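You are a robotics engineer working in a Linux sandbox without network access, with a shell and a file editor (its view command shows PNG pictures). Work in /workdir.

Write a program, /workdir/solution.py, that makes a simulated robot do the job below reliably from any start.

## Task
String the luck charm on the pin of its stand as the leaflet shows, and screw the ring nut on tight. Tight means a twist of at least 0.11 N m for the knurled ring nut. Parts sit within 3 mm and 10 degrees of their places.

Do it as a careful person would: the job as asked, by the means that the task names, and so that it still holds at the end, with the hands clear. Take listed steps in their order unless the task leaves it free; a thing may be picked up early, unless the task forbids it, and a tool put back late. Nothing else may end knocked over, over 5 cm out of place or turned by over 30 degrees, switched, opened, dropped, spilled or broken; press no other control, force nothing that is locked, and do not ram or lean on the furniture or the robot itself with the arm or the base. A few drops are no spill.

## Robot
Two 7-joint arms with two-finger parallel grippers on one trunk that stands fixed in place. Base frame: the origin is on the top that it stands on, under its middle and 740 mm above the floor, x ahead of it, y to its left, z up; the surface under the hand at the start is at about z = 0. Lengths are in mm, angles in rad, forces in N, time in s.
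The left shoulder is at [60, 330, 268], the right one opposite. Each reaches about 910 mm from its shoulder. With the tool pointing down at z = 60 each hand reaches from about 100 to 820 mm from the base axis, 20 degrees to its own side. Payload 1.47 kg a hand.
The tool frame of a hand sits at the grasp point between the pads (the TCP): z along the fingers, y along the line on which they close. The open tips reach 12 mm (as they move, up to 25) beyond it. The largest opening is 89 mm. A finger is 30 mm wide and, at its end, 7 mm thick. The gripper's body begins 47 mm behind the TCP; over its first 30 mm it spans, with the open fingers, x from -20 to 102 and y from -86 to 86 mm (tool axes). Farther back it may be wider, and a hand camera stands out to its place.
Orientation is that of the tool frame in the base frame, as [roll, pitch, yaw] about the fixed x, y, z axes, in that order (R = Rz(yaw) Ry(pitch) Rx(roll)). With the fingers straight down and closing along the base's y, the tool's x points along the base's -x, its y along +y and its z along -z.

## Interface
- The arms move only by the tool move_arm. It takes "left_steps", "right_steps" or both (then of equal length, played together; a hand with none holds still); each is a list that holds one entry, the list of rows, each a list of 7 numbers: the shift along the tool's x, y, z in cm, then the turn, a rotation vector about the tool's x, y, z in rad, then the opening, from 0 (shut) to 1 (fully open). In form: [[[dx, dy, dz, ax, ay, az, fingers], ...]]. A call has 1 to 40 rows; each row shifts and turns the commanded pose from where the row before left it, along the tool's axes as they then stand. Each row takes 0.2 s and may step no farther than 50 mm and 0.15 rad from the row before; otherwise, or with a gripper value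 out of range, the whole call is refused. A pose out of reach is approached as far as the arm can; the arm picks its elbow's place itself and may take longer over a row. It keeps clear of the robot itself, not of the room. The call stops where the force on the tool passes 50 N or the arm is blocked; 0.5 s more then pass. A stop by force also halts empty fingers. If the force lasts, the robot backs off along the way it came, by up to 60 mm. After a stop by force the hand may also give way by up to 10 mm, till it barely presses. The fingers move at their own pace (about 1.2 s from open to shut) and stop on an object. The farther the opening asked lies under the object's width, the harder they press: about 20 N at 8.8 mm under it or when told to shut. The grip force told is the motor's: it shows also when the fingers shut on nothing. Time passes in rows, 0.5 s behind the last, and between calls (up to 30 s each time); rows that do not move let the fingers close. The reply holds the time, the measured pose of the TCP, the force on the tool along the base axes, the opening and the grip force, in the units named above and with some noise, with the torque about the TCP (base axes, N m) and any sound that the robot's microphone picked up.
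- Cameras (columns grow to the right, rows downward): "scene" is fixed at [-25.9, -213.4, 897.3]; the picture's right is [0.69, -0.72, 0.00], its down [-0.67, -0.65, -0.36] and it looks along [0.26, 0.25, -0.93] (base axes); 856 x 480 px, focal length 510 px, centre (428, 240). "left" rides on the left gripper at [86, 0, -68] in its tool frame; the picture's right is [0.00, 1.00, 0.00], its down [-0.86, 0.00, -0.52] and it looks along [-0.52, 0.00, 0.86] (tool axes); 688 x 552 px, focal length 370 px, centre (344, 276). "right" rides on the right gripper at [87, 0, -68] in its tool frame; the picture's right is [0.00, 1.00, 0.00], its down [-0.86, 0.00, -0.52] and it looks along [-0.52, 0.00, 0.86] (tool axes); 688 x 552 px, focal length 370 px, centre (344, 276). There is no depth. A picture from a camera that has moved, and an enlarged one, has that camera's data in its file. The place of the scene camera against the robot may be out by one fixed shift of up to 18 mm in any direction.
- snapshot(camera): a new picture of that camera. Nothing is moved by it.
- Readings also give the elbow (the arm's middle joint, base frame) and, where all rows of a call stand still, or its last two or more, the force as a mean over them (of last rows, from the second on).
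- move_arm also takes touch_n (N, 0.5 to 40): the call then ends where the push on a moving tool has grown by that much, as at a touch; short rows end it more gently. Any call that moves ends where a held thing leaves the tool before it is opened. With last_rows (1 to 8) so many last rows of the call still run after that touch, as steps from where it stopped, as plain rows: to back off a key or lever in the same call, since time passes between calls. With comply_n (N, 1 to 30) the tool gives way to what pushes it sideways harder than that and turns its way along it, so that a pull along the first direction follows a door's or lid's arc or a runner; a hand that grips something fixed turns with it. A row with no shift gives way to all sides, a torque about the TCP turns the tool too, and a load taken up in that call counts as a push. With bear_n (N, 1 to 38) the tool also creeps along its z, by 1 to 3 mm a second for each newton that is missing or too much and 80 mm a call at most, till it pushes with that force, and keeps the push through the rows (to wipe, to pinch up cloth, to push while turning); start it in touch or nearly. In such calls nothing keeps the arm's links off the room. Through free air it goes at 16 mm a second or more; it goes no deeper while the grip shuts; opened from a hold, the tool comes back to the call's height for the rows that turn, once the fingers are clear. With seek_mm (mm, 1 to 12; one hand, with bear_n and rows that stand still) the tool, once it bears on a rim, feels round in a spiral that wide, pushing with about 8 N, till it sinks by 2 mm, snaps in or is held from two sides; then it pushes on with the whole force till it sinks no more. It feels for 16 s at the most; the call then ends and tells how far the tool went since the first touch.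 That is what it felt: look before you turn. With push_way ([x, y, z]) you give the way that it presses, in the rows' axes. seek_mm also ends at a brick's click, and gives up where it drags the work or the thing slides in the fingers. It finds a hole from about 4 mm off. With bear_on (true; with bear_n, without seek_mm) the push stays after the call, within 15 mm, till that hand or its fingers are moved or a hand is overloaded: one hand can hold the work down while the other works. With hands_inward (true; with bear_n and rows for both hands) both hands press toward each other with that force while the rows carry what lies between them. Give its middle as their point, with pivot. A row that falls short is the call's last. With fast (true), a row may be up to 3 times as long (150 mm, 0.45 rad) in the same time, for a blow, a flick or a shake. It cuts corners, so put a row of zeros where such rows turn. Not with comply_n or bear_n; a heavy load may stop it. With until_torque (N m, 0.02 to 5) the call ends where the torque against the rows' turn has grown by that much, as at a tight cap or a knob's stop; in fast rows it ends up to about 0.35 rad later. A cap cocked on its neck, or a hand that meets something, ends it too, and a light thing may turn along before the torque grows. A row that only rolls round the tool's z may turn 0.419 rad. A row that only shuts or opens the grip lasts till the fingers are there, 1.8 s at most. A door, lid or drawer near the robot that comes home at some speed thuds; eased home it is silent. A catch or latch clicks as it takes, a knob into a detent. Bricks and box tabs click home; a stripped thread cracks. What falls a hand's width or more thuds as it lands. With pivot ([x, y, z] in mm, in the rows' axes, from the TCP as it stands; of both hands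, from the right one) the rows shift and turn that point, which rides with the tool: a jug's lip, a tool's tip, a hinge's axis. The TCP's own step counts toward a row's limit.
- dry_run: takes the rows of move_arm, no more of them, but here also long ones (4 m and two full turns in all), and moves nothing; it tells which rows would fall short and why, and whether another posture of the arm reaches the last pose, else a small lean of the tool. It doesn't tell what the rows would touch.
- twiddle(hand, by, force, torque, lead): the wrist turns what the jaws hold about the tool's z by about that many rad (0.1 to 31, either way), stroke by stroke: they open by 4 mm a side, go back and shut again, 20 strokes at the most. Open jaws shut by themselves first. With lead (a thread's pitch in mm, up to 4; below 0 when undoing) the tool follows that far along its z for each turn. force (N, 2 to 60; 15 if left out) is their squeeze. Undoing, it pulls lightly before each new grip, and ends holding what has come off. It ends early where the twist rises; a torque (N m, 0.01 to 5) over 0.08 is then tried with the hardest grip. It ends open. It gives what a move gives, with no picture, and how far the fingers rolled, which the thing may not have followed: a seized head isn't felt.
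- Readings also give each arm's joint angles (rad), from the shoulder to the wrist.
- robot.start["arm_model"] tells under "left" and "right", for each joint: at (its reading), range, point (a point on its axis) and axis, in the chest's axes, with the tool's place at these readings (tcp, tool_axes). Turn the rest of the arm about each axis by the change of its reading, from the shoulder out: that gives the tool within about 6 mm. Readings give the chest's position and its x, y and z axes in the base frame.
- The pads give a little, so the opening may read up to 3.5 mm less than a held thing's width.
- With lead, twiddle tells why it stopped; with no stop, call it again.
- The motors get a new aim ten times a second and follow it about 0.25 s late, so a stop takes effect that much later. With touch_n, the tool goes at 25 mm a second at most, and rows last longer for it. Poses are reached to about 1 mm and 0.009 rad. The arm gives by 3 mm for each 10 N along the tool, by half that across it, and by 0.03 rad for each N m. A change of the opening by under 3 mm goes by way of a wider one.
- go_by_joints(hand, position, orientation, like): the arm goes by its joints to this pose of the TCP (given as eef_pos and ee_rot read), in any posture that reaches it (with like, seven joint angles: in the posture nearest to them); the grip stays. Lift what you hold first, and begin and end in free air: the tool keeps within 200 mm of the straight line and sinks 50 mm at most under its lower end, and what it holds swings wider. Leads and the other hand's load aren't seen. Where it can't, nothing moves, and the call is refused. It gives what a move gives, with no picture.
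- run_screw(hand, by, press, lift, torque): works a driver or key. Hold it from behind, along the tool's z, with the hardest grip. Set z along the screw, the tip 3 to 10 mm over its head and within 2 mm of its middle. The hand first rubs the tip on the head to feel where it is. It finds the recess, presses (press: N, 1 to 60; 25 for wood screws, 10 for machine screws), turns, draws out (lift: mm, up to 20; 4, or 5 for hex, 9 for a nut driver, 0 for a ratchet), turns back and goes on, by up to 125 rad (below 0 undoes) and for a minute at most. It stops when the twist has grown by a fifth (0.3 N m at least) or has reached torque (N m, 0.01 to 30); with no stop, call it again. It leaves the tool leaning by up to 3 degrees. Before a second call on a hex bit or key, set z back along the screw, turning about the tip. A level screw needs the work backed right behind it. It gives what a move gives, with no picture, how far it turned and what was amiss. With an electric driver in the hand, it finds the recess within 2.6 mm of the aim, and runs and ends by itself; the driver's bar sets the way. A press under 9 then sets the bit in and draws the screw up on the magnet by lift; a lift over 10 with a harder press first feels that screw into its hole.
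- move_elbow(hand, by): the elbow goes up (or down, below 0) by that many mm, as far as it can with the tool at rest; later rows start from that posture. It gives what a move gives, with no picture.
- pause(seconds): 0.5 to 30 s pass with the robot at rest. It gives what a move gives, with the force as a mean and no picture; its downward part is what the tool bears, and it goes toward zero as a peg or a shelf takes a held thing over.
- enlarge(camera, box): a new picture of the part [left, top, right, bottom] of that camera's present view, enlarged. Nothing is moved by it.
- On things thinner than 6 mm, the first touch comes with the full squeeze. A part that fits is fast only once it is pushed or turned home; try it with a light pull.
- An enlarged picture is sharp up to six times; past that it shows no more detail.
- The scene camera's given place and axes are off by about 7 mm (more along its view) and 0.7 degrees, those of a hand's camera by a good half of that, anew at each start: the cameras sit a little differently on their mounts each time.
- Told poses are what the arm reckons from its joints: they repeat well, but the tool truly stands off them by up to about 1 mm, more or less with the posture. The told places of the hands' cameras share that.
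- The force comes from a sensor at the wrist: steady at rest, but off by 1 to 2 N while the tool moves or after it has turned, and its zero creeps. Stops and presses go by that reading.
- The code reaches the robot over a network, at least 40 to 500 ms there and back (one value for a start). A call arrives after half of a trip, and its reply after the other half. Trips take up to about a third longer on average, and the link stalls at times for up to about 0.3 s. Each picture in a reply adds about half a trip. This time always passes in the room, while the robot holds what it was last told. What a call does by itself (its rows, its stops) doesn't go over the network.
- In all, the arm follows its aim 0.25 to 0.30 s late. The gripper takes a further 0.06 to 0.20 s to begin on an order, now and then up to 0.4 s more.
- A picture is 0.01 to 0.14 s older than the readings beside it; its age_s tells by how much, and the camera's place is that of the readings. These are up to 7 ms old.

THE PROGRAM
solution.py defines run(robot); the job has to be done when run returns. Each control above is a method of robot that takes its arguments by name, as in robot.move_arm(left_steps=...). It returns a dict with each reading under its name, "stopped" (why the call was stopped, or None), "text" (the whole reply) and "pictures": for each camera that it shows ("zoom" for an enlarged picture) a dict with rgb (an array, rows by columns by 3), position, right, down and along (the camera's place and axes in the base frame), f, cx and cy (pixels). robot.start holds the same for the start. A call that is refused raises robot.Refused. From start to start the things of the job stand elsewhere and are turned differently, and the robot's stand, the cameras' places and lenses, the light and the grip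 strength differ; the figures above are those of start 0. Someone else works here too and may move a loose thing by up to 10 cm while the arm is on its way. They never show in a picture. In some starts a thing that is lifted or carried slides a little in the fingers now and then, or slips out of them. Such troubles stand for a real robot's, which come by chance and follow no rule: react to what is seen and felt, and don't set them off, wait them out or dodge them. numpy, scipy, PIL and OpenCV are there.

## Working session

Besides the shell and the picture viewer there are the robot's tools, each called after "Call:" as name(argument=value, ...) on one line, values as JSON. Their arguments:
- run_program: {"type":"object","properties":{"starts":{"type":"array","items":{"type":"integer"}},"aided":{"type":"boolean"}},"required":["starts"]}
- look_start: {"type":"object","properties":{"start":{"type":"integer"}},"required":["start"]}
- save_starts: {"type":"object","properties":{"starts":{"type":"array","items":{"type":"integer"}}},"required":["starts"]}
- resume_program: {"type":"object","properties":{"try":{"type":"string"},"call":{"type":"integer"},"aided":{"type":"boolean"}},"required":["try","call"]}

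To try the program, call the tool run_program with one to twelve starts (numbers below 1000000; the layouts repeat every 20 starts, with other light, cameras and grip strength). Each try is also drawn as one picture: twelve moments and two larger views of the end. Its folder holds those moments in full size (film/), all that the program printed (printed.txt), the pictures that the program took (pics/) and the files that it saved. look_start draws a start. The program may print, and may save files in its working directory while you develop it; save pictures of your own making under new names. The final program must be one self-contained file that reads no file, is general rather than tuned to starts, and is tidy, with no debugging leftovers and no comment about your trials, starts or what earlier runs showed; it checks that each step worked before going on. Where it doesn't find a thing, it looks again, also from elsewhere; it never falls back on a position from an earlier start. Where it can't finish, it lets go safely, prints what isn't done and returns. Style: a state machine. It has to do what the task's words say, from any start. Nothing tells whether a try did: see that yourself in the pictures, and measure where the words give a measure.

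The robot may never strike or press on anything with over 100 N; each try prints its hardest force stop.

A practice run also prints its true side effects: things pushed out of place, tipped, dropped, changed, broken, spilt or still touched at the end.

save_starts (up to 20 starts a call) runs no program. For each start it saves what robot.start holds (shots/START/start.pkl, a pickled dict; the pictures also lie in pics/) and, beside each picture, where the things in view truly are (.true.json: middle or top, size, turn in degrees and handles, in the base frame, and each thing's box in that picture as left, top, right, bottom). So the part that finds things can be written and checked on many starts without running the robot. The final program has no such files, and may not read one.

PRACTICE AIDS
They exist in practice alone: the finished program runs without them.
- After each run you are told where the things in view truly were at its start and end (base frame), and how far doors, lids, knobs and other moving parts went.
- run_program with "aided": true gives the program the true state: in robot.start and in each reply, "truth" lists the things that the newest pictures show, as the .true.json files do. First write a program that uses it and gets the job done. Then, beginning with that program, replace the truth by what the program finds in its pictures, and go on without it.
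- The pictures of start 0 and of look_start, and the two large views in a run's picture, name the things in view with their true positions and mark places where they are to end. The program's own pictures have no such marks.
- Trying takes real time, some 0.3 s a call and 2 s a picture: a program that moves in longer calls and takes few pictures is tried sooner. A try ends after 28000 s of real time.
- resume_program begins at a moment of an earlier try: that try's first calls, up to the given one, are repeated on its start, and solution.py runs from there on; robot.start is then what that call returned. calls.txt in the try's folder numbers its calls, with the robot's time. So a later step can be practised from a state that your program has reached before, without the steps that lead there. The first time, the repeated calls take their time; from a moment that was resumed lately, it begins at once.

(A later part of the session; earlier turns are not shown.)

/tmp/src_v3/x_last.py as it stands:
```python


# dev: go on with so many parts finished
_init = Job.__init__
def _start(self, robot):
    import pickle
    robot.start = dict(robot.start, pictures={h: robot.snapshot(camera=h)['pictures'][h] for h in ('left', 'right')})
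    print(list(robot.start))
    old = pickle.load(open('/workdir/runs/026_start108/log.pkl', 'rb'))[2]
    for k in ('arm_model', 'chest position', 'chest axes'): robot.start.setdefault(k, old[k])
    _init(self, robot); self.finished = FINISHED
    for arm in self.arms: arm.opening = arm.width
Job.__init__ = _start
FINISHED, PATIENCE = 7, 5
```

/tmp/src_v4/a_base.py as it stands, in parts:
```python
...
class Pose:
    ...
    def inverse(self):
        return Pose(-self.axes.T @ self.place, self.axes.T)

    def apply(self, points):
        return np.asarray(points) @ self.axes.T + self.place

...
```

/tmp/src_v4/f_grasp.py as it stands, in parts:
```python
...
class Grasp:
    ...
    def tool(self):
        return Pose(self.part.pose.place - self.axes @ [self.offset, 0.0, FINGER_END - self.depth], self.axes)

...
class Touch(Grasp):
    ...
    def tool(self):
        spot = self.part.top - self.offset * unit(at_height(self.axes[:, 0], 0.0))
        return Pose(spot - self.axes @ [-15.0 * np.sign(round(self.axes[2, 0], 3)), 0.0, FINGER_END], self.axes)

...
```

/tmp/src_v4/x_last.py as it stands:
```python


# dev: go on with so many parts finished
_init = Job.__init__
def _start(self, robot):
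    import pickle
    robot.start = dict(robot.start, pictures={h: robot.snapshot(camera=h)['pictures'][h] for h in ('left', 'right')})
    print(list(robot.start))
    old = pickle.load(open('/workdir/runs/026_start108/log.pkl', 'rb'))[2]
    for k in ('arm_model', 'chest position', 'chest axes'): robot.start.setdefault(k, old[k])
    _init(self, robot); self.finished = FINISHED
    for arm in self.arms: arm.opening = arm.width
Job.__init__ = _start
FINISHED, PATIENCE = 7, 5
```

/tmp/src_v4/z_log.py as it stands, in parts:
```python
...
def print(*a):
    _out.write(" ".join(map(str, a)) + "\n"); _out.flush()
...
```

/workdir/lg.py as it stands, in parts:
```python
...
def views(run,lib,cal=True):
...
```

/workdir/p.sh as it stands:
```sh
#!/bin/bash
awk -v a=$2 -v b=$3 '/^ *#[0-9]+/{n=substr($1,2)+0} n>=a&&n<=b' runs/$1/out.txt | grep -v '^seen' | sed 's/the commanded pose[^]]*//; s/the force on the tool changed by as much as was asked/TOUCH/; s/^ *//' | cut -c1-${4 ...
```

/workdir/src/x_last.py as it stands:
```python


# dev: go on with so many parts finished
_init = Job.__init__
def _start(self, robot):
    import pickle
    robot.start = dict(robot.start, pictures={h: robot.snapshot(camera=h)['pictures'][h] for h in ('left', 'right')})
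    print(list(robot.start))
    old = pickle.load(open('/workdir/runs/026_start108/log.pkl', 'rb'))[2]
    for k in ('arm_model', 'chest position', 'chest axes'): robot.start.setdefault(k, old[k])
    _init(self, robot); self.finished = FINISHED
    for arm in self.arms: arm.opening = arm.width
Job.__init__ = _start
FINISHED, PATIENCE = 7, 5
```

Call:
run_program(starts=[230,300,301,302,303,304,305,306])

```text
start 230: the program ran to its end; ended at 1076 s after 558 calls; force stops 0; side effects: none; picture: runs/039_start230/film.png
truly, at the start (base frame, mm): stringing stand middle [152.0, -15.0, 106.0], turned 18.0 degrees; rosewood bead middle [165.0, 300.0, 9.0], turned 19.0 degrees; large brass coin middle [185.0, -150.0, 19.0], turned -90.0 degrees; jade disc middle [255.0, -150.0, 23.0], turned -90.0 degrees; lacquer bead middle [207.0, 386.0, 13.0], turned 40.0 degrees; jade disc middle [255.0, -225.0, 23.0], turned -90.0 degrees; large brass coin middle [185.0, -225.0, 19.0], turned -90.0 degrees; porcelain bead middle [305.0, 320.0, 9.0], turned 79.0 degrees; knurled ring nut middle [139.0, -203.0, 19.0], turned 102.0 degrees; luck charm leaflet middle [415.0, -10.0, 133.0], turned -91.0 degrees; coin board middle [220.0, -215.0, 11.0], turned -90.0 degrees; amber bead middle [255.0, 120.0, 18.0], turned -90.0 degrees; bead board middle [220.0, 185.0, 4.0], turned -90.0 degrees
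truly, at the end (base frame, mm): stringing stand middle [152.0, -15.0, 106.0], turned 18.0 degrees; jade disc middle [152.0, -15.0, 143.0], turned -152.0 degrees; jade disc middle [151.0, -15.0, 178.0], turned 162.0 degrees; large brass coin middle [151.0, -15.0, 184.0], turned -66.0 degrees; porcelain bead middle [152.0, -14.0, 193.0], turned 16.0 degrees; knurled ring nut middle [152.0, -15.0, 221.0], turned 72.0 degrees; red t-shirt middle [99.0, 757.0, 43.0], its own corners (two of the hem, then the upper outer ends) [[18.0, 769.0, 7.0], [107.0, 784.0, 6.0], [118.0, 657.0, 6.0], [45.0, 833.0, 7.0]], the middle of its top edge [187.0, 697.0, 7.0], 16% lying open; onyx bead middle [185.0, 250.0, 17.0], turned -90.0 degrees; coin board middle [220.0, -215.0, 11.0], turned -90.0 degrees
Setback with the rosewood bead in PICK: it is not to be seen between the fingers
Setback with the rosewood bead in APPROACH: it is not where it was
Setback with the jade disc in FIND_PIN: the right arm was stopped in row 8 (right hand): the held thing left the tool; the commanded pose is now the measured one
The luck charm is strung, and the ring nut is tight.

start 300: the program ran to its end; ended at 978 s after 539 calls; force stops 0; side effects: none; picture: runs/039_start300/film.png
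truly, at the start (base frame, mm): stringing stand middle [245.0, -15.0, 106.0], turned 168.0 degrees; rosewood bead middle [367.0, 256.0, 9.0], turned -83.0 degrees; large brass coin middle [235.0, -150.0, 19.0], turned -90.0 degrees; jade disc middle [305.0, -150.0, 23.0], turned -90.0 degrees; lacquer bead middle [285.0, 221.0, 21.0], turned 12.0 degrees; jade disc middle [305.0, -225.0, 23.0], turned -90.0 degrees; large brass coin middle [235.0, -225.0, 19.0], turned -90.0 degrees; porcelain bead middle [173.0, 255.0, 9.0], turned 151.0 degrees; knurled ring nut middle [351.0, -90.0, 19.0], turned 176.0 degrees; luck charm leaflet middle [477.0, -54.0, 133.0], turned -90.0 degrees; coin board middle [270.0, -215.0, 11.0], turned -90.0 degrees; amber bead middle [308.0, 149.0, 18.0], turned -92.0 degrees; bead board middle [275.0, 215.0, 4.0], turned -92.0 degrees; onyx bead middle [243.0, 281.0, 17.0], turned -92.0 degrees
truly, at the end (base frame, mm): stringing stand middle [245.0, -15.0, 106.0], turned 168.0 degrees; rosewood bead middle [245.0, -15.0, 127.0], turned -121.0 degrees; jade disc middle [245.0, -15.0, 143.0], turned -53.0 degrees; lacquer bead middle [245.0, -15.0, 160.0], turned -40.0 degrees; jade disc middle [245.0, -15.0, 178.0], turned -40.0 degrees; large brass coin middle [245.0, -15.0, 184.0], turned -55.0 degrees; porcelain bead middle [245.0, -15.0, 193.0], turned 129.0 degrees; knurled ring nut middle [245.0, -15.0, 221.0], turned 117.0 degrees; onyx bead middle [243.0, 281.0, 17.0], turned -92.0 degrees; coin board middle [270.0, -215.0, 11.0], turned -90.0 degrees; bead board middle [275.0, 215.0, 4.0], turned -92.0 degrees
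Setback with the brass coin in INSPECT: it hangs on the pin above its place
Setback with the brass coin in INSPECT: it hangs on the pin above its place
The luck charm is strung, and the ring nut is tight.

start 301: the program ran to its end; ended at 682 s after 358 calls; force stops 0; side effects: none; picture: runs/039_start301/film.png
truly, at the start (base frame, mm): stringing stand middle [210.0, -61.0, 106.0], turned -95.0 degrees; rosewood bead middle [332.0, -105.0, 9.0], turned 29.0 degrees; large brass coin middle [235.0, -200.0, 19.0], turned -90.0 degrees; jade disc middle [305.0, -200.0, 23.0], turned -90.0 degrees; lacquer bead middle [264.0, 266.0, 13.0], turned -35.0 degrees; jade disc middle [305.0, -275.0, 23.0], turned -90.0 degrees; large brass coin middle [235.0, -275.0, 19.0], turned -90.0 degrees; porcelain bead middle [272.0, 121.0, 17.0], turned -115.0 degrees; knurled ring nut middle [162.0, -214.0, 19.0], turned -85.0 degrees; luck charm leaflet middle [473.0, -69.0, 133.0], turned -91.0 degrees; amber bead middle [307.0, 82.0, 18.0], turned -89.0 degrees; coin board middle [270.0, -265.0, 11.0], turned -90.0 degrees; bead board middle [270.0, 146.0, 4.0], turned -89.0 degrees; onyx bead middle [234.0, 210.0, 17.0], turned -89.0 degrees
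truly, at the end (base frame, mm): stringing stand middle [210.0, -61.0, 106.0], turned -95.0 degrees; jade disc middle [210.0, -61.0, 143.0], turned -39.0 degrees; lacquer bead middle [210.0, -60.0, 160.0], turned -94.0 degrees; jade disc middle [210.0, -61.0, 178.0], turned -49.0 degrees; large brass coin middle [210.0, -61.0, 184.0], turned -63.0 degrees; porcelain bead middle [210.0, -61.0, 193.0], turned -144.0 degrees; knurled ring nut middle [210.0, -61.0, 221.0], turned -92.0 degrees; red t-shirt middle [149.0, 707.0, 43.0], its own corners (two of the hem, then the upper outer ends) [[68.0, 719.0, 7.0], [157.0, 734.0, 6.0], [168.0, 607.0, 6.0], [95.0, 783.0, 7.0]], the middle of its top edge [237.0, 647.0, 7.0], 16% lying open; coin board middle [270.0, -265.0, 11.0], turned -90.0 degrees; bamboo washing basket middle [50.0, 700.0, 38.0], turned -90.0 degrees; onyx bead middle [234.0, 210.0, 17.0], turned -89.0 degrees
The luck charm is strung, and the ring nut is tight.

start 302: the program ran to its end; ended at 729 s after 355 calls; force stops 0; side effects: none; picture: runs/039_start302/film.png
truly, at the start (base frame, mm): stringing stand middle [283.0, 37.0, 106.0], turned -74.0 degrees; rosewood bead middle [371.0, 311.0, 17.0], turned -154.0 degrees; large brass coin middle [335.0, -100.0, 19.0], turned -90.0 degrees; jade disc middle [405.0, -100.0, 23.0], turned -90.0 degrees; lacquer bead middle [382.0, 264.0, 21.0], turned -97.0 degrees; jade disc middle [405.0, -175.0, 23.0], turned -90.0 degrees; large brass coin middle [335.0, -175.0, 19.0], turned -90.0 degrees; porcelain bead middle [358.0, 218.0, 17.0], turned -173.0 degrees; knurled ring nut middle [451.0, -316.0, 19.0], turned 81.0 degrees; luck charm leaflet middle [565.0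, 109.0, 133.0], turned -87.0 degrees; amber bead middle [398.0, 188.0, 18.0], turned -81.0 degrees; bead board middle [353.0, 247.0, 4.0], turned -81.0 degrees; coin board middle [370.0, -165.0, 11.0], turned -90.0 degrees; onyx bead middle [308.0, 306.0, 17.0], turned -81.0 degrees
truly, at the end (base frame, mm): stringing stand middle [283.0, 37.0, 106.0], turned -74.0 degrees; rosewood bead middle [283.0, 37.0, 127.0], turned 172.0 degrees; jade disc middle [283.0, 37.0, 143.0], turned -74.0 degrees; lacquer bead middle [283.0, 37.0, 160.0], turned -111.0 degrees; jade disc middle [283.0, 37.0, 178.0], turned -64.0 degrees; large brass coin middle [283.0, 37.0, 184.0], turned -49.0 degrees; porcelain bead middle [284.0, 37.0, 193.0], turned 160.0 degrees; knurled ring nut middle [283.0, 37.0, 221.0], turned 102.0 degrees; onyx bead middle [308.0, 306.0, 17.0], turned -81.0 degrees; bamboo washing basket middle [150.0, 800.0, 38.0], turned -90.0 degrees; bead board middle [353.0, 247.0, 4.0], turned -81.0 degrees; coin board middle [370.0, -165.0, 11.0], turned -90.0 degrees
The luck charm is strung, and the ring nut is tight.

start 303: the program ran to its end; ended at 787 s after 368 calls; force stops 0; side effects: none; picture: runs/039_start303/film.png
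truly, at the start (base frame, mm): stringing stand middle [184.0, 38.0, 106.0], turned 80.0 degrees; rosewood bead middle [270.0, 262.0, 17.0], turned -88.0 degrees; large brass coin middle [235.0, -100.0, 19.0], turned -90.0 degrees; jade disc middle [305.0, -100.0, 23.0], turned -90.0 degrees; lacquer bead middle [335.0, 95.0, 13.0], turned -131.0 degrees; jade disc middle [305.0, -175.0, 23.0], turned -90.0 degrees; large brass coin middle [235.0, -175.0, 19.0], turned -90.0 degrees; porcelain bead middle [367.0, 340.0, 9.0], turned 147.0 degrees; knurled ring nut middle [165.0, -121.0, 19.0], turned 29.0 degrees; luck charm leaflet middle [480.0, 35.0, 133.0], turned -90.0 degrees; amber bead middle [292.0, 181.0, 18.0], turned -91.0 degrees; coin board middle [270.0, -165.0, 11.0], turned -90.0 degrees; bead board middle [258.0, 247.0, 4.0], turned -91.0 degrees; onyx bead middle [224.0, 312.0, 17.0], turned -91.0 degrees
truly, at the end (base frame, mm): stringing stand middle [184.0, 38.0, 106.0], turned 80.0 degrees; rosewood bead middle [184.0, 37.0, 127.0], turned -139.0 degrees; lacquer bead middle [184.0, 38.0, 160.0], turned -154.0 degrees; jade disc middle [184.0, 38.0, 178.0], turned -39.0 degrees; large brass coin middle [183.0, 38.0, 184.0], turned -44.0 degrees; porcelain bead middle [183.0, 38.0, 193.0], turned 82.0 degrees; knurled ring nut middle [184.0, 38.0, 221.0], turned 39.0 degrees; onyx bead middle [224.0, 312.0, 17.0], turned -91.0 degrees; bead board middle [258.0, 247.0, 4.0], turned -91.0 degrees
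The luck charm is strung, and the ring nut is tight.

start 304: the program ran to its end; ended at 679 s after 355 calls; force stops 0; side effects: none; picture: runs/039_start304/film.png
truly, at the start (base frame, mm): stringing stand middle [239.0, -16.0, 106.0], turned -96.0 degrees; rosewood bead middle [204.0, 208.0, 17.0], turned -104.0 degrees; large brass coin middle [235.0, -150.0, 19.0], turned -90.0 degrees; jade disc middle [305.0, -150.0, 23.0], turned -90.0 degrees; lacquer bead middle [297.0, 263.0, 21.0], turned -119.0 degrees; jade disc middle [305.0, -225.0, 23.0], turned -90.0 degrees; porcelain bead middle [349.0, 75.0, 9.0], turned 36.0 degrees; knurled ring nut middle [353.0, -2.0, 19.0], turned -69.0 degrees; luck charm leaflet middle [480.0, -15.0, 133.0], turned -90.0 degrees; amber bead middle [301.0, 165.0, 18.0], turned -77.0 degrees; coin board middle [270.0, -215.0, 11.0], turned -90.0 degrees; bead board middle [253.0, 221.0, 4.0], turned -77.0 degrees; onyx bead middle [204.0, 277.0, 17.0], turned -77.0 degrees
truly, at the end (base frame, mm): stringing stand middle [239.0, -16.0, 106.0], turned -96.0 degrees; rosewood bead middle [240.0, -15.0, 127.0], turned -136.0 degrees; lacquer bead middle [239.0, -15.0, 160.0], turned -179.0 degrees; jade disc middle [239.0, -16.0, 178.0], turned -41.0 degrees; large brass coin middle [240.0, -16.0, 184.0], turned -55.0 degrees; porcelain bead middle [239.0, -16.0, 193.0], turned 35.0 degrees; knurled ring nut middle [239.0, -16.0, 221.0], turned -91.0 degrees; red t-shirt middle [149.0, 757.0, 43.0], its own corners (two of the hem, then the upper outer ends) [[68.0, 769.0, 7.0], [157.0, 784.0, 6.0], [168.0, 657.0, 6.0], [95.0, 833.0, 7.0]], the middle of its top edge [237.0, 697.0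, 7.0], 16% lying open; onyx bead middle [204.0, 277.0, 17.0], turned -77.0 degrees; coin board middle [270.0, -215.0, 11.0], turned -90.0 degrees; bamboo washing basket middle [50.0, 750.0, 38.0], turned -90.0 degrees; bead board middle [253.0, 221.0, 4.0], turned -77.0 degrees
The luck charm is strung, and the ring nut is tight.

start 305: the program ran to its end; ended at 643 s after 351 calls; force stops 0; side effects: none; picture: runs/039_start305/film.png
truly, at the start (base frame, mm): stringing stand middle [281.0, -116.0, 106.0], turned -84.0 degrees; rosewood bead middle [349.0, 73.0, 17.0], turned 74.0 degrees; large brass coin middle [285.0, -250.0, 19.0], turned -90.0 degrees; jade disc middle [355.0, -250.0, 23.0], turned -90.0 degrees; lacquer bead middle [338.0, 250.0, 13.0], turned 165.0 degrees; jade disc middle [355.0, -325.0, 23.0], turned -90.0 degrees; large brass coin middle [285.0, -325.0, 19.0], turned -90.0 degrees; porcelain bead middle [401.0, -135.0, 9.0], turned -41.0 degrees; knurled ring nut middle [293.0, -467.0, 19.0], turned 163.0 degrees; luck charm leaflet middle [530.0, -115.0, 133.0], turned -90.0 degrees; amber bead middle [337.0, 24.0, 18.0], turned -85.0 degrees; bead board middle [297.0, 86.0, 4.0], turned -85.0 degrees; onyx bead middle [257.0, 148.0, 17.0], turned -85.0 degrees; coin board middle [320.0, -315.0, 11.0], turned -90.0 degrees
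truly, at the end (base frame, mm): stringing stand middle [281.0, -116.0, 106.0], turned -84.0 degrees; rosewood bead middle [280.0, -116.0, 127.0], turned 56.0 degrees; jade disc middle [281.0, -116.0, 143.0], turned -68.0 degrees; lacquer bead middle [281.0, -116.0, 160.0], turned 98.0 degrees; jade disc middle [281.0, -116.0, 178.0], turned -57.0 degrees; large brass coin middle [281.0, -116.0, 184.0], turned -56.0 degrees; porcelain bead middle [281.0, -117.0, 193.0], turned -22.0 degrees; knurled ring nut middle [281.0, -116.0, 221.0], turned -168.0 degrees; red t-shirt middle [199.0, 657.0, 43.0], its own corners (two of the hem, then the upper outer ends) [[118.0, 669.0, 7.0], [207.0, 684.0, 6.0], [218.0, 557.0, 6.0], [145.0, 733.0, 7.0]], the middle of its top edge [287.0, 597.0, 7.0], 16% lying open; coin board middle [320.0, -315.0, 11.0], turned -90.0 degrees; bamboo washing basket middle [100.0, 650.0, 38.0], turned -90.0 degrees; checked towel middle [-6.0, 650.0, 22.0], its own corners [[-98.0, 749.0, 31.0], [-98.0, 543.0, 34.0], [89.0, 556.0, 6.0], [100.0, 767.0, 6.0]], 36% lying open
The luck charm is strung, and the ring nut is tight.

start 306: the program ran to its end; ended at 877 s after 480 calls; force stops 0; side effects: none; picture: runs/039_start306/film.png
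truly, at the start (base frame, mm): stringing stand middle [341.0, 39.0, 106.0], turned -91.0 degrees; rosewood bead middle [264.0, -96.0, 9.0], turned -38.0 degrees; large brass coin middle [335.0, -100.0, 19.0], turned -90.0 degrees; jade disc middle [405.0, -100.0, 23.0], turned -90.0 degrees; lacquer bead middle [242.0, 234.0, 13.0], turned -103.0 degrees; jade disc middle [405.0, -175.0, 23.0], turned -90.0 degrees; large brass coin middle [335.0, -175.0, 19.0], turned -90.0 degrees; porcelain bead middle [473.0, 325.0, 9.0], turned 143.0 degrees; knurled ring nut middle [456.0, -210.0, 21.0], turned -78.0 degrees; luck charm leaflet middle [569.0, 38.0, 133.0], turned -92.0 degrees; amber bead middle [405.0, 170.0, 18.0], turned -90.0 degrees; bead board middle [370.0, 235.0, 4.0], turned -90.0 degrees; onyx bead middle [335.0, 300.0, 17.0], turned -90.0 degrees; coin board middle [370.0, -165.0, 11.0], turned -90.0 degrees
truly, at the end (base frame, mm): stringing stand middle [341.0, 39.0, 106.0], turned -91.0 degrees; jade disc middle [342.0, 39.0, 143.0], turned -71.0 degrees; jade disc middle [342.0, 40.0, 178.0], turned -71.0 degrees; large brass coin middle [341.0, 39.0, 184.0], turned -55.0 degrees; porcelain bead middle [341.0, 39.0, 193.0], turned 100.0 degrees; knurled ring nut middle [341.0, 39.0, 221.0], turned 158.0 degrees; onyx bead middle [335.0, 300.0, 17.0], turned -90.0 degrees; bamboo washing basket middle [150.0, 800.0, 38.0], turned -90.0 degrees; bead board middle [370.0, 235.0, 4.0], turned -90.0 degrees; coin board middle [370.0, -165.0, 11.0], turned -90.0 degrees
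Setback with the ring nut in THREAD: the right arm fell short of its aim
The luck charm is strung, and the ring nut is tight.
```

```bash
cd /workdir && cat pm.py; for r in 039_start300 039_start306 039_start230; do echo $r; awk '{printf "%s", ($4=="enlarge"?"E"(++e)" ":$4=="pause"?"\nPAUSE#"$1" ":$4=="twiddle"?"TW ":$4=="snapshot"?"s":$4=="go_by_joints"?"j":$4=="dry_run"?"":".")}' runs/$r/calls.txt; echo; done
```

```text
import sys,glob,cv2,mont
ims=[]
for a in sys.argv[1:]:
    run,i,j=a.split(':')
    for f in sorted(glob.glob('runs/%s/pics/*zoom.png'%run))[int(i):int(j) if j else None]:
        im=cv2.imread(f); cv2.putText(im,run[-3:]+' '+f.split('/')[-1][:3],(5,35),0,1.2,(0,255,255),2); ims.append(im)
mont.mont(ims,'v/m.png',4 if len(ims)<13 else 6,380 if len(ims)<13 else 280)
039_start300
.jj.jsjsjsjsjsjsjsjsjsjsjsjsj.j..E1 .E2 .....E3 .j.E4 .E5 .E6 ........E7 .j.j..E8 .E9 .....E10 .j.E11 .E12 .E13 ......E14 ..j..E15 .E16 .....E17 .j.E18 .E19 .E20 .......E21 .j.j..E22 .E23 .....E24 .j.E25 .E26 .E27 .......E28 .jj..E29 .E30 .....E31 .j.E32 .E33 .E34 ......E35 ..j..E36 .E37 .....E38 .j.E39 .E40 .E41 .......E42 ......E43 ......E44 .....
PAUSE#288 ..jsjsjsjsjsjsjjsjsjsjsjsjsjjsjsjsjsjjsjsjjsjsjsjsjjsjsjj.E45 .E46 .E47 ......E48 ......E49 .....
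PAUSE#377 ..jsjsjsjsjsjsjjsjsjsjsjsjsjjsjsjsjsjjsjsjjsjsjsjsjjsjsjj.E50 .E51 .E52 .j.j..E53 .E54 .....E55 .jj.E56 .E57 .E58 ......E59 .j.j..E60 .E61 .....E62 .j.E63 .E64 .E65 ......E66 ..TW .TW .TW .E67 .j
039_start306
.j.jsjsjsjsjsjsjsjsjsjsjsjsj.j..E1 .E2 .....E3 .jj.E4 .E5 .E6 ......E7 ..j..E8 .E9 .....E10 .j.E11 .E12 .E13 ......E14 ..j..E15 .E16 .....E17 .j.E18 .E19 .E20 ......E21 .j.j..E22 .E23 .....E24 .j.E25 .E26 .E27 .......E28 .jj..E29 .E30 .....E31 .j.E32 .E33 .E34 ......E35 ..j..E36 .E37 .....E38 .j.E39 .E40 .E41 ......E42 .j.j..E43 .E44 .....E45 .j.E46 .E47 .E48 ......E49 .j.j..E50 .E51 .j..E52 .E53 .....E54 .j.E55 .E56 .E57 .....E58 .....E59 .....E60 .....E61 .....E62 .
PAUSE#378 .jjjjsjsjsjsjsjsjjsjsjsjsjsjsj.......jj..E63 .E64 ......E65 .j.E66 .E67 .E68 .....E69 .....E70 ......E71 ..TW .TW .TW .E72 .j
039_start230
.jj.jsjsjsjsjsjsjsjsjsjsjsjsj..j..E1 .E2 ......E3 
PAUSE#50 .......j..E4 .E5 
PAUSE#68 ..jjsjsjsjsjsjsjjsjsjsjsjsjsjjsjsjsjsjjsjsjjsjsjsjsjjsjsj..E6 .E7 .....E8 .jj.E9 .E10 .E11 ......E12 .jj.jj..E13 .E14 .....E15 .j.E16 .E17 .E18 ......E19 ..j..E20 .E21 .....E22 .j.E23 .E24 .E25 .......E26 .jj.j..E27 .E28 .....E29 .jj.E30 .E31 .E32 ......E33 .jj..E34 .E35 .....E36 .
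PAUSE#341 ..jsjsjsjsjsjsjjsjsjsjsjsjsjj..E37 .E38 .j..E39 .E40 .....E41 .j.E42 .E43 .E44 ......E45 ..j..E46 .E47 .....E48 .j.E49 .E50 .E51 .......E52 .j.j..E53 .E54 .....E55 .jj.E56 .E57 .E58 ......E59 .jj.j..E60 .E61 .....E62 .jj.E63 .E64 .E65 .....E66 ..TW .TW .TW .E67 .j
```

```bash
cd /workdir && python3 pm.py 039_start300:40:52 && cp v/m.png v/m1.png && python3 pm.py 039_start306:51:62 039_start306:67:68 && cp v/m.png v/m2.png
```

```text
(no output)
```

View /workdir/v/m1.png

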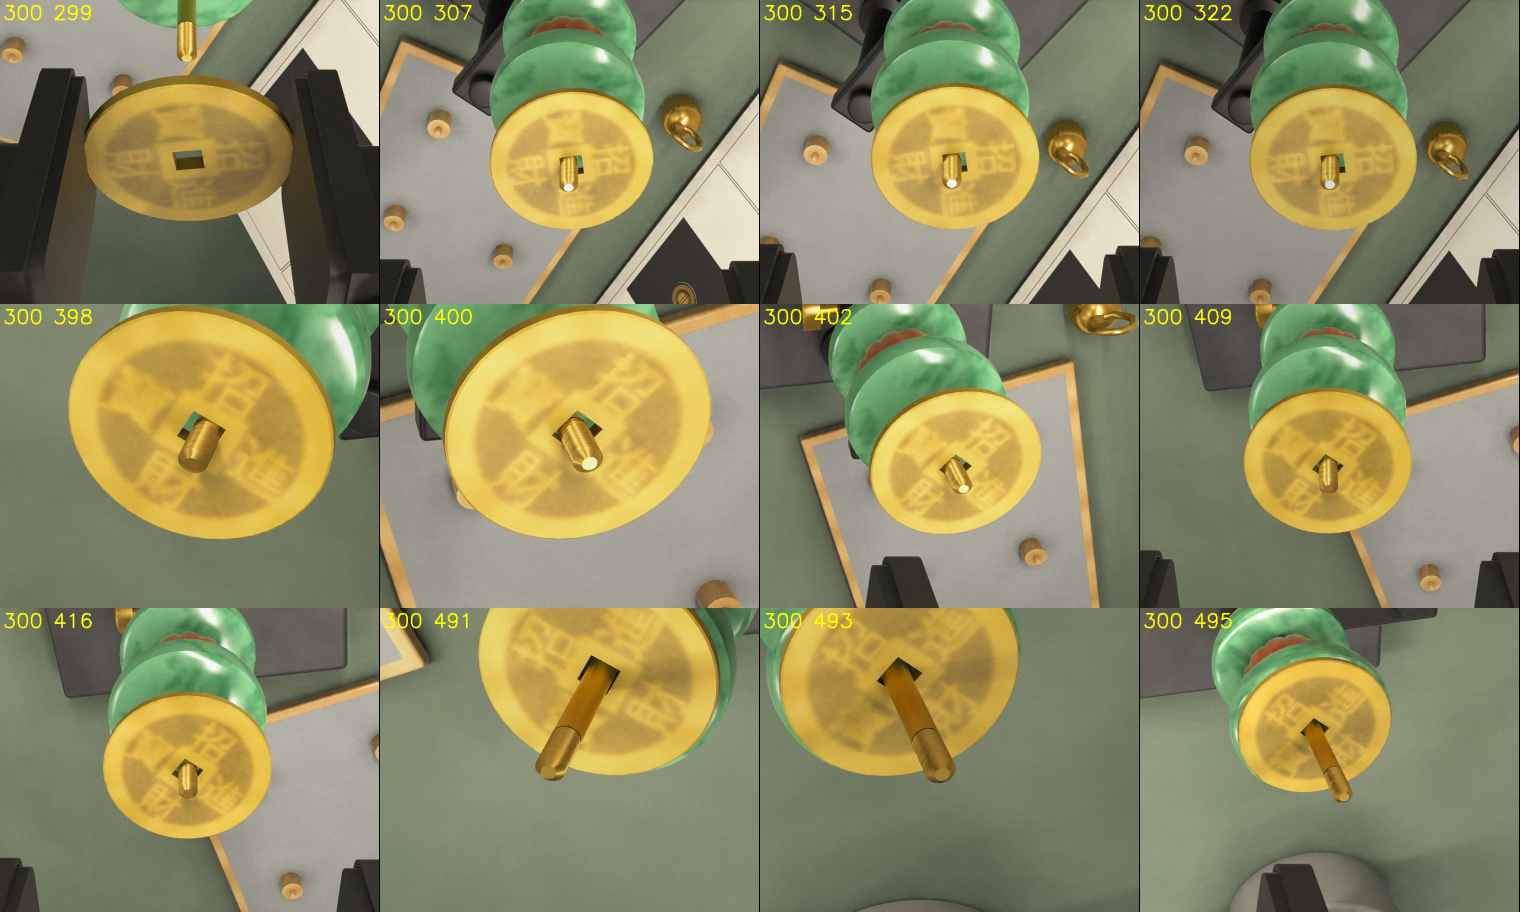

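View /workdir/v/m2.png

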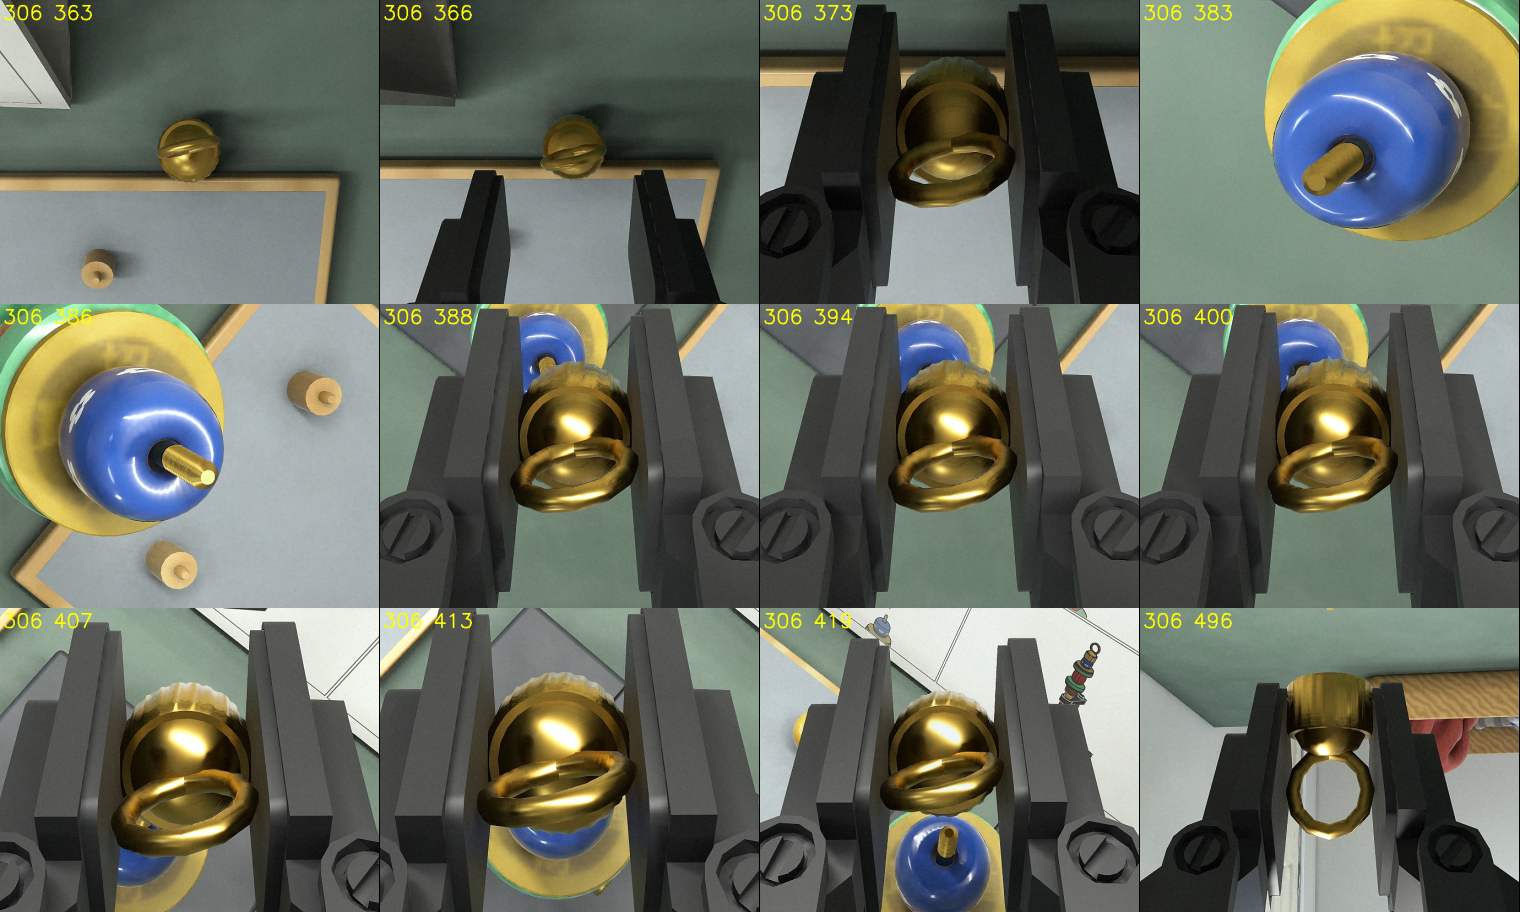

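```bash
cd /workdir && awk '$4=="enlarge"{e++; if(e>=49&&e<=58) print e,$0}' runs/039_start306/calls.txt | tr '\n' ';'; echo; awk '$4=="enlarge"{e++; if(e>=38&&e<=43) print e,$0}' runs/039_start300/calls.txt | tr '\n' ';'; sed -n '/^def lathe/,$p' src/c_shape.py | head -150; sed -i "s#^    old = pickle.*##; /for k in ('arm_model'/d; /print(list(robot.start))/d" src/x_last.py; ./mk.sh src/x_last.py
```

```text
49 303 411.8 s enlarge;50 313 426.1 s enlarge;51 315 437.2 s enlarge;52 323 453.4 s enlarge;53 325 465.5 s enlarge;54 332 481.4 s enlarge;55 342 489.0 s enlarge;56 344 491.2 s enlarge;57 346 492.9 s enlarge;58 352 502.7 s enlarge;
38 246 366.0 s enlarge;39 256 375.3 s enlarge;40 258 377.6 s enlarge;41 260 379.5 s enlarge;42 268 392.4 s enlarge;43 275 401.7 s enlarge;def lathe(*profile):
    """A convex turned solid about z, as a cloud of points; the profile holds (radius, z)."""
    return np.concatenate([circle(radius, z) for radius, z in profile])


def hoop(radius, wire, z):
    """An upright ring, as short convex pieces."""
    section = circle(wire, count=10) + [radius, 0.0, 0.0]
    cuts = [section @ turn([0.0, angle, 0.0]).T + z * UP for angle in np.linspace(0.0, 2 * np.pi, 13)]
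    return [np.concatenate(ends) for ends in zip(cuts, cuts[1:])]


@dataclass(eq=False)
class Shape:
    """A kind of thing, with its hole along z and its origin where the fingers take it."""
    name: str
    paint: str
    width: float
    foot: float                 # from the origin down to the lower face
    top: float                  # from the origin up to the highest point
    solids: list
    bore: tuple = None          # radius and z of the hole's dark rim
    tilts: tuple = (0.0, 0.4, np.pi / 2)    # from upright, at which it may come to rest
    vividness: float = 1.0      # how well its colour alone tells its outline

    def outline(self, pose, view, spacing=1.0):
        """Points of the shape that lie on its outline in the view, and the outward picture normals."""
        solids = [pose.apply(solid) for solid in self.solids]
        step = spacing * view.scale(pose.place)
        points, normals = [], []
        for solid in solids:
            pixels = view.project(solid)
            order = cv2.convexHull(pixels.astype(np.float32), returnPoints=False)[:, 0]
            sides = np.roll(pixels[order], -1, 0) - pixels[order]
            lengths = np.linalg.norm(sides, axis=1)
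            ends = np.concatenate([[0.0], np.cumsum(lengths)])
            at = np.arange(step / 2, ends[-1], step)
            i = np.searchsorted(ends, at) - 1
            share = ((at - ends[i]) / lengths[i])[:, None]
            points.append((1 - share) * solid[order[i]] + share * solid[np.roll(order, -1)[i]])
            normals.append(sides[i, ::-1] * [1, -1] / lengths[i, None])
        points, normals = np.concatenate(points), np.concatenate(normals)
        if len(solids) > 1:
            outside = sample(view.cover(solids), view.project(points) + 2.0 * normals, 1) == 0
            if outside.any():
                return points[outside], normals[outside]
        return points, normals

    def bore_rim(self, pose, view):
        """The same for the rim of the hole, if an end of it faces the camera."""
        facing = unit(view.pose.place - pose.place) @ pose.axis
        if self.bore is None or abs(facing) < 0.5:
            return None
        points = pose.apply(circle(self.bore[0], np.sign(facing) * self.bore[1], 24))
        pixels = view.project(points)
        normals = unit((np.roll(pixels, -1, 0) - np.roll(pixels, 1, 0))[:, ::-1] * [1, -1])
        return points, normals * np.sign(((pixels - pixels.mean(0)) * normals).sum(1))[:, None]


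def bead(name, paint, width, height, end_width):
    """A bead whose side is half an ellipse."""
    angles = np.linspace(-np.pi / 2, np.pi / 2, 15)
    side = zip((end_width + (width - end_width) * np.cos(angles)) / 2, height * np.sin(angles) / 2)
    return Shape(name, paint, width, height / 2, height / 2, [lathe(*side)], bore=(2.55, height / 2 - 0.5))


ROSEWOOD = bead("rosewood bead", "rosewood", 24.0, 18.0, 15.0)
LACQUER = bead("lacquer bead", "lacquer", 25.8, 26.2, 14.5)
PORCELAIN = bead("porcelain bead", "porcelain", 22.0, 16.9, 14.1)
JADE = Shape("jade disc", "jade", 38.5, 4.5, 4.5, [lathe((19.0, -3.35), (19.0, 3.35))], tilts=(0.0, 0.4, 0.8),
             vividness=3.3)
COIN = Shape("brass coin", "brass", 36.0, 1.1, 1.1, [lathe((17.88, -1.0), (17.88, 1.0))], tilts=(0.0, 0.4, 0.8))
NUT = Shape("ring nut", "brass", 22.0, 8.0, 29.0,
            [lathe((9.8, -8.0), (10.8, -7.0), (10.8, 3.7), (10.4, 4.7), (9.6, 5.1)),
             lathe((8.7, 5.0), (6.9, 8.2), (2.9, 10.3)), *hoop(9.0, 1.63, 18.1)], tilts=(0.0, 0.4, np.pi / 2, 1.94))
AMBER = bead("amber bead", "brass", 24.0, 20.0, 14.0)
ONYX = bead("onyx bead", "onyx", 22.0, 17.0, 13.3)
PIN_TIP = Shape("pin", "brass", 4.0, 9.0, 0.0, [lathe((1.0, 0.0), (2.02, -1.1), (2.02, -9.0))])

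DISCS = (COIN, JADE)
LEAFLET_ORDER = (ROSEWOOD, COIN, JADE, LACQUER, JADE, COIN, PORCELAIN, NUT)


# ------------------------------------------------------------------- fitting a shape to pictures

def find_edges(view, inside, points, normals, reach):
    """Seeks a sharp edge across an expected outline, preferring that of the area which the image `inside` marks.

    Returns for each point the normal of the plane through the camera and that edge, and whether an
    edge was found within `reach` mm.
    """
    scale = view.scale(points.mean(0))
    band = max(2, round(0.6 * scale))
    span = max(2, round(reach * scale))
    offsets = np.arange(-span - band, span + band + 1)
    pixels, tangents = view.project(points), normals[:, ::-1] * [1, -1]
    grid = pixels[:, None] + offsets[:, None] * normals[:, None]
    tones = np.mean([sample(view.tone, grid + along * tangents[:, None], np.nan) for along in (-2, 0, 2)], axis=0)
    sharpness = np.nan_to_num(np.linalg.norm(np.gradient(tones, axis=1), axis=2))
    total = np.cumsum(sample(inside, grid), axis=1)
    contrast = (2 * total[:, band:-band] - total[:, :-2 * band] - total[:, 2 * band:]) / band
    merit = np.sqrt(sharpness[:, band:-band]) * (1.0 + contrast) * (1.0 - 0.4 * (offsets[band:-band] / span) ** 2)
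    rows, best = np.arange(len(points)), np.argmax(merit, axis=1)
    near = best[:, None] + band + np.arange(-2, 3)
    weight = sharpness[rows[:, None], near] ** 2 + 1e-9
    pixels = pixels + normals * ((weight * offsets[near]).sum(1) / weight.sum(1))[:, None]
    planes = unit(np.cross(view.local_rays(pixels), view.local_rays(pixels + tangents)))
    return planes @ view.pose.axes.T, sharpness[rows, best + band] > 2.5 * np.median(sharpness, axis=1) + 0.02


def fit(shape, guess, view, leeway, frame=np.eye(3)):
    """The pose near the guess at which the shape's outline lies on the edges in the view.

    `leeway` tells how far off the guess may be: three shifts and three turns along the axes of
    `frame`.  Returns the pose and the share of the outline that has been found.
    """
    pose, share = guess, 0.0
    painted = shape.vividness * view.likeness(shape.paint)
    prior = np.kron(np.eye(2), frame.T) / np.array(leeway)[:, None]
    for reach in np.minimum([2.0, 1.4, 0.9, 0.6, 0.4], shape.width / 10):
        rows, misses, found = [], [], []
        for inside, mark in ((painted, shape.outline(pose, view, min(0.8, shape.width / 12))),
                             (view.darkness, shape.bore_rim(pose, view))):
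            if mark is not None:
                planes, seen = find_edges(view, inside, *mark, reach)
                rows.append(np.hstack([planes, np.cross(mark[0] - pose.place, planes)]))
                misses.append(((view.pose.place - mark[0]) * planes).sum(1))
                found.append(seen)
        rows, misses, found = np.concatenate(rows), np.concatenate(misses), np.concatenate(found)
        off = np.concatenate([pose.place - guess.place, turn_vector(pose.axes @ guess.axes.T)])
        change = np.zeros(6)
        for tolerance in reach * np.array([1.0, 0.5, 0.3, 0.25, 0.25]):
            weight = found / np.hypot(1.0, (misses - rows @ change) / tolerance) / 0.35
            change = np.linalg.lstsq(np.vstack([rows * weight[:, None], prior]),
                                     np.concatenate([misses * weight, -prior @ off]), rcond=None)[0]
        pose = Pose(pose.place + change[:3], turn(change[3:]) @ pose.axes)
        share = np.mean(found & (abs(misses - rows @ change) < 0.2))
    return pose, share


@dataclass
class Match:
    """A pose at which a shape has been found in a picture."""
    pose: Pose
    sure: float     # from 0 to 1
    length: int     # of its outline

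    def weight(self):
        """How much of the picture it explains."""
        return self.sure * np.sqrt(self.length)
```

Call:
resume_program(try="039_start306", call=303, aided=true)

```text
start 306: the program ran to its end; ended at 700 s after 88 calls; force stops 0; side effects: none; picture: runs/040_start306/film.png
truly, at the start (base frame, mm): stringing stand middle [341.0, 39.0, 106.0], turned -91.0 degrees; rosewood bead middle [264.0, -96.0, 9.0], turned -38.0 degrees; large brass coin middle [335.0, -100.0, 19.0], turned -90.0 degrees; jade disc middle [405.0, -100.0, 23.0], turned -90.0 degrees; lacquer bead middle [242.0, 234.0, 13.0], turned -103.0 degrees; jade disc middle [405.0, -175.0, 23.0], turned -90.0 degrees; large brass coin middle [335.0, -175.0, 19.0], turned -90.0 degrees; porcelain bead middle [473.0, 325.0, 9.0], turned 143.0 degrees; knurled ring nut middle [456.0, -210.0, 21.0], turned -78.0 degrees; luck charm leaflet middle [569.0, 38.0, 133.0], turned -92.0 degrees; amber bead middle [405.0, 170.0, 18.0], turned -90.0 degrees; bead board middle [370.0, 235.0, 4.0], turned -90.0 degrees; onyx bead middle [335.0, 300.0, 17.0], turned -90.0 degrees; coin board middle [370.0, -165.0, 11.0], turned -90.0 degrees
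truly, at the end (base frame, mm): stringing stand middle [341.0, 39.0, 106.0], turned -91.0 degrees; jade disc middle [342.0, 39.0, 143.0], turned -71.0 degrees; jade disc middle [342.0, 40.0, 178.0], turned -71.0 degrees; large brass coin middle [341.0, 39.0, 184.0], turned -56.0 degrees; porcelain bead middle [341.0, 39.0, 193.0], turned 99.0 degrees; knurled ring nut middle [341.0, 39.0, 221.0], turned -62.0 degrees; onyx bead middle [335.0, 300.0, 17.0], turned -90.0 degrees; bamboo washing basket middle [150.0, 800.0, 38.0], turned -90.0 degrees; bead board middle [370.0, 235.0, 4.0], turned -90.0 degrees; coin board middle [370.0, -165.0, 11.0], turned -90.0 degrees
```

```bash
cd /workdir && ./p.sh 040_start306 32 80 170 | grep -v "dry_run\|enlarge" | sed 's/ T .*\[.*\] \[/ [/; s/ T -*0.*\]//' | head -50; python3 - <<'E'
import lg,lib,numpy as np
L,A,V=lg.views('040_start306',lib,cal=False)
for v in V:
    if v.kind=='enlarge':
        for t in v.truth or []:
            if 'nut' in t['name']: print(v.n,v.tag[:6],t.get('centre'),t.get('tilt'),t.get('yaw'),'tool',v.tool.inverse().apply(t['centre']),'pitch',round(np.arcsin(v.tool.axes[2,0]),2))
E
```

```text
#32 457s go_by_joints r 0  [462.4, -208.1, 305.3] F [-1.7, 0.2, -1.3] 
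grasp Gright [ 452. -208.    8.] 3.14 0.0 -10 0.0 6.2 0.66
#34 458s move_arm r 4  [461.5, -208.2, 246.8] F [-1.4, 0.1, -1.2] 
#35 461s move_arm r 4 {'touch_n': 7.0} [462.0, -207.6, 187.4] F [0.2, 0.1, 0.0] 
#37 470s move_arm r 6 {'touch_n': 7.0} [460.5, -208.2, 76.7] F [0.0, -0.2, -0.1] 
#40 477s move_arm r 11  [460.5, -208.1, 304.8] F [0.0, -0.1, -0.1] 
#42 479s go_by_joints r 0  [461.4, -210.2, 305.2] F [0.1, -0.1, -0.1] 
grasp Gright [ 451.69 -210.35   11.08] 3.14 0.0 -10 0.0 9.0 1.26
#44 480s move_arm r 4  [462.3, -210.2, 246.7] F [0.1, -0.1, 0.0] 
#45 484s move_arm r 4 {'touch_n': 7.0} [462.1, -210.1, 187.2] F [0.0, 0.0, 0.0] 
#47 494s move_arm r 6 {'touch_n': 7.0} [460.8, -209.3, 77.4] F [0.0, 0.0, 0.1] 
STATE PICK ring nut
#50 498s move_arm r 2  [462.2, -210.4, 71.1] F [0.0, 0.0, 0.1] 
#51 501s move_arm r 3 {'touch_n': 7.0} [461.5, -210.3, 33.7] F [0.0, 0.1, 0.0] 
#52 503s move_arm r 7 {'touch_n': 4.0} [461.7, -210.3, 27.5] F [-0.1, -0.1, 0.1] 
#54 504s move_arm r 1  [461.7, -210.3, 27.4] F [0.3, -0.1, 0.2] 
expected [-9.89  0.05 16.37] [ 0.37 -0.   -0.93]
#55 507s move_arm r 8  [462.0, -210.6, 52.7] F [0.1, -0.1, -0.6] 
held [-6.32 -1.71 13.49] [ 0.39  0.13 -0.91] 0.55
STATE FIND_PIN ring nut
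#62 511s move_arm r 12  [460.5, -211.8, 304.9] F [0.1, -0.1, -0.4] 
#63 512s go_by_joints r 0  [389.0, -14.1, 305.3] F [0.2, -0.3, -0.6] 
#65 514s move_arm r 3  [388.9, -12.5, 256.4] F [-0.1, -0.2, -0.5] 
pin [341.38  39.05 211.39] 0.97
#67 516s move_arm r 7  [297.2, 99.3, 257.1] F [0.0, -0.2, -0.5] 
pin [343.49  38.4  214.02] 0.95
PIN [343.36  38.9  214.85] 0.1
STATE THREAD ring nut
#69 518s move_arm r 5  [344.3, 39.3, 260.5] F [0.0, 0.0, -0.3] 
held [-7.    0.98 13.43] [ 0.42 -0.   -0.91] 0.74
#71 520s move_arm r 5  [344.0, 40.2, 247.8] F [0.0, -0.2, -0.4] 
#72 522s move_arm r 3  [342.9, 40.2, 241.0] F [0.0, -0.2, -0.3] 
#73 526s move_arm r 18 {'touch_n': 4.5} [343.8, 40.0, 232.6] F [-0.3, -3.1, 0.6] 
depth 5.38
#74 527s move_arm r 1  [343.8, 40.6, 231.7] F [0.0, 0.1, 0.0] 
STATE INSPECT ring nut
#75 528s move_arm r 3  [343.7, 40.5, 275.7] F [0.0, -0.1, -0.2] 
on pin [0.3  0.1  4.22] [ 0.   -0.01  1.  ] 0.82
HEIGHT 3.32 0.06
STATE TIGHTEN ring nut
#77 530s move_arm r 6  [343.7, 38.7, 274.7] F [0.1, 0.3, 0.0] 
#78 533s move_arm r 3 {'touch_n': 7.0} [343.2, 38.9, 232.8] F [0.2, 0.1, 0.0] 
#79 583s twiddle r 0 {'by': 14.0, 'torque': 0.155, 'lead': 0.7} [342.6, 38.9, 231.8] F [0.0, 0.1, 0.1] ['fingers r
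#80 584s move_arm r 2 {'touch_n': 7.0} [343.5, 38.9, 232.8] F [0.0, -0.1, 0.0] 
Traceback (most recent call last):
  File "<stdin>", line 2, in <module>
  File "/workdir/lg.py", line 12, in views
    L=load(run); rb=FakeRobot(L); A={h:lib.Arm(rb,h) for h in('left','right')}; V=[]
                                       ~~~~~~~^^^^^^
  File "/workdir/lib.py", line 872, in __init__
    self.lens = self._view(robot.start["pictures"][name])
                           ~~~~~~~~~~~~~~~~~~~~~~~^^^^^^
KeyError: 'left'
```

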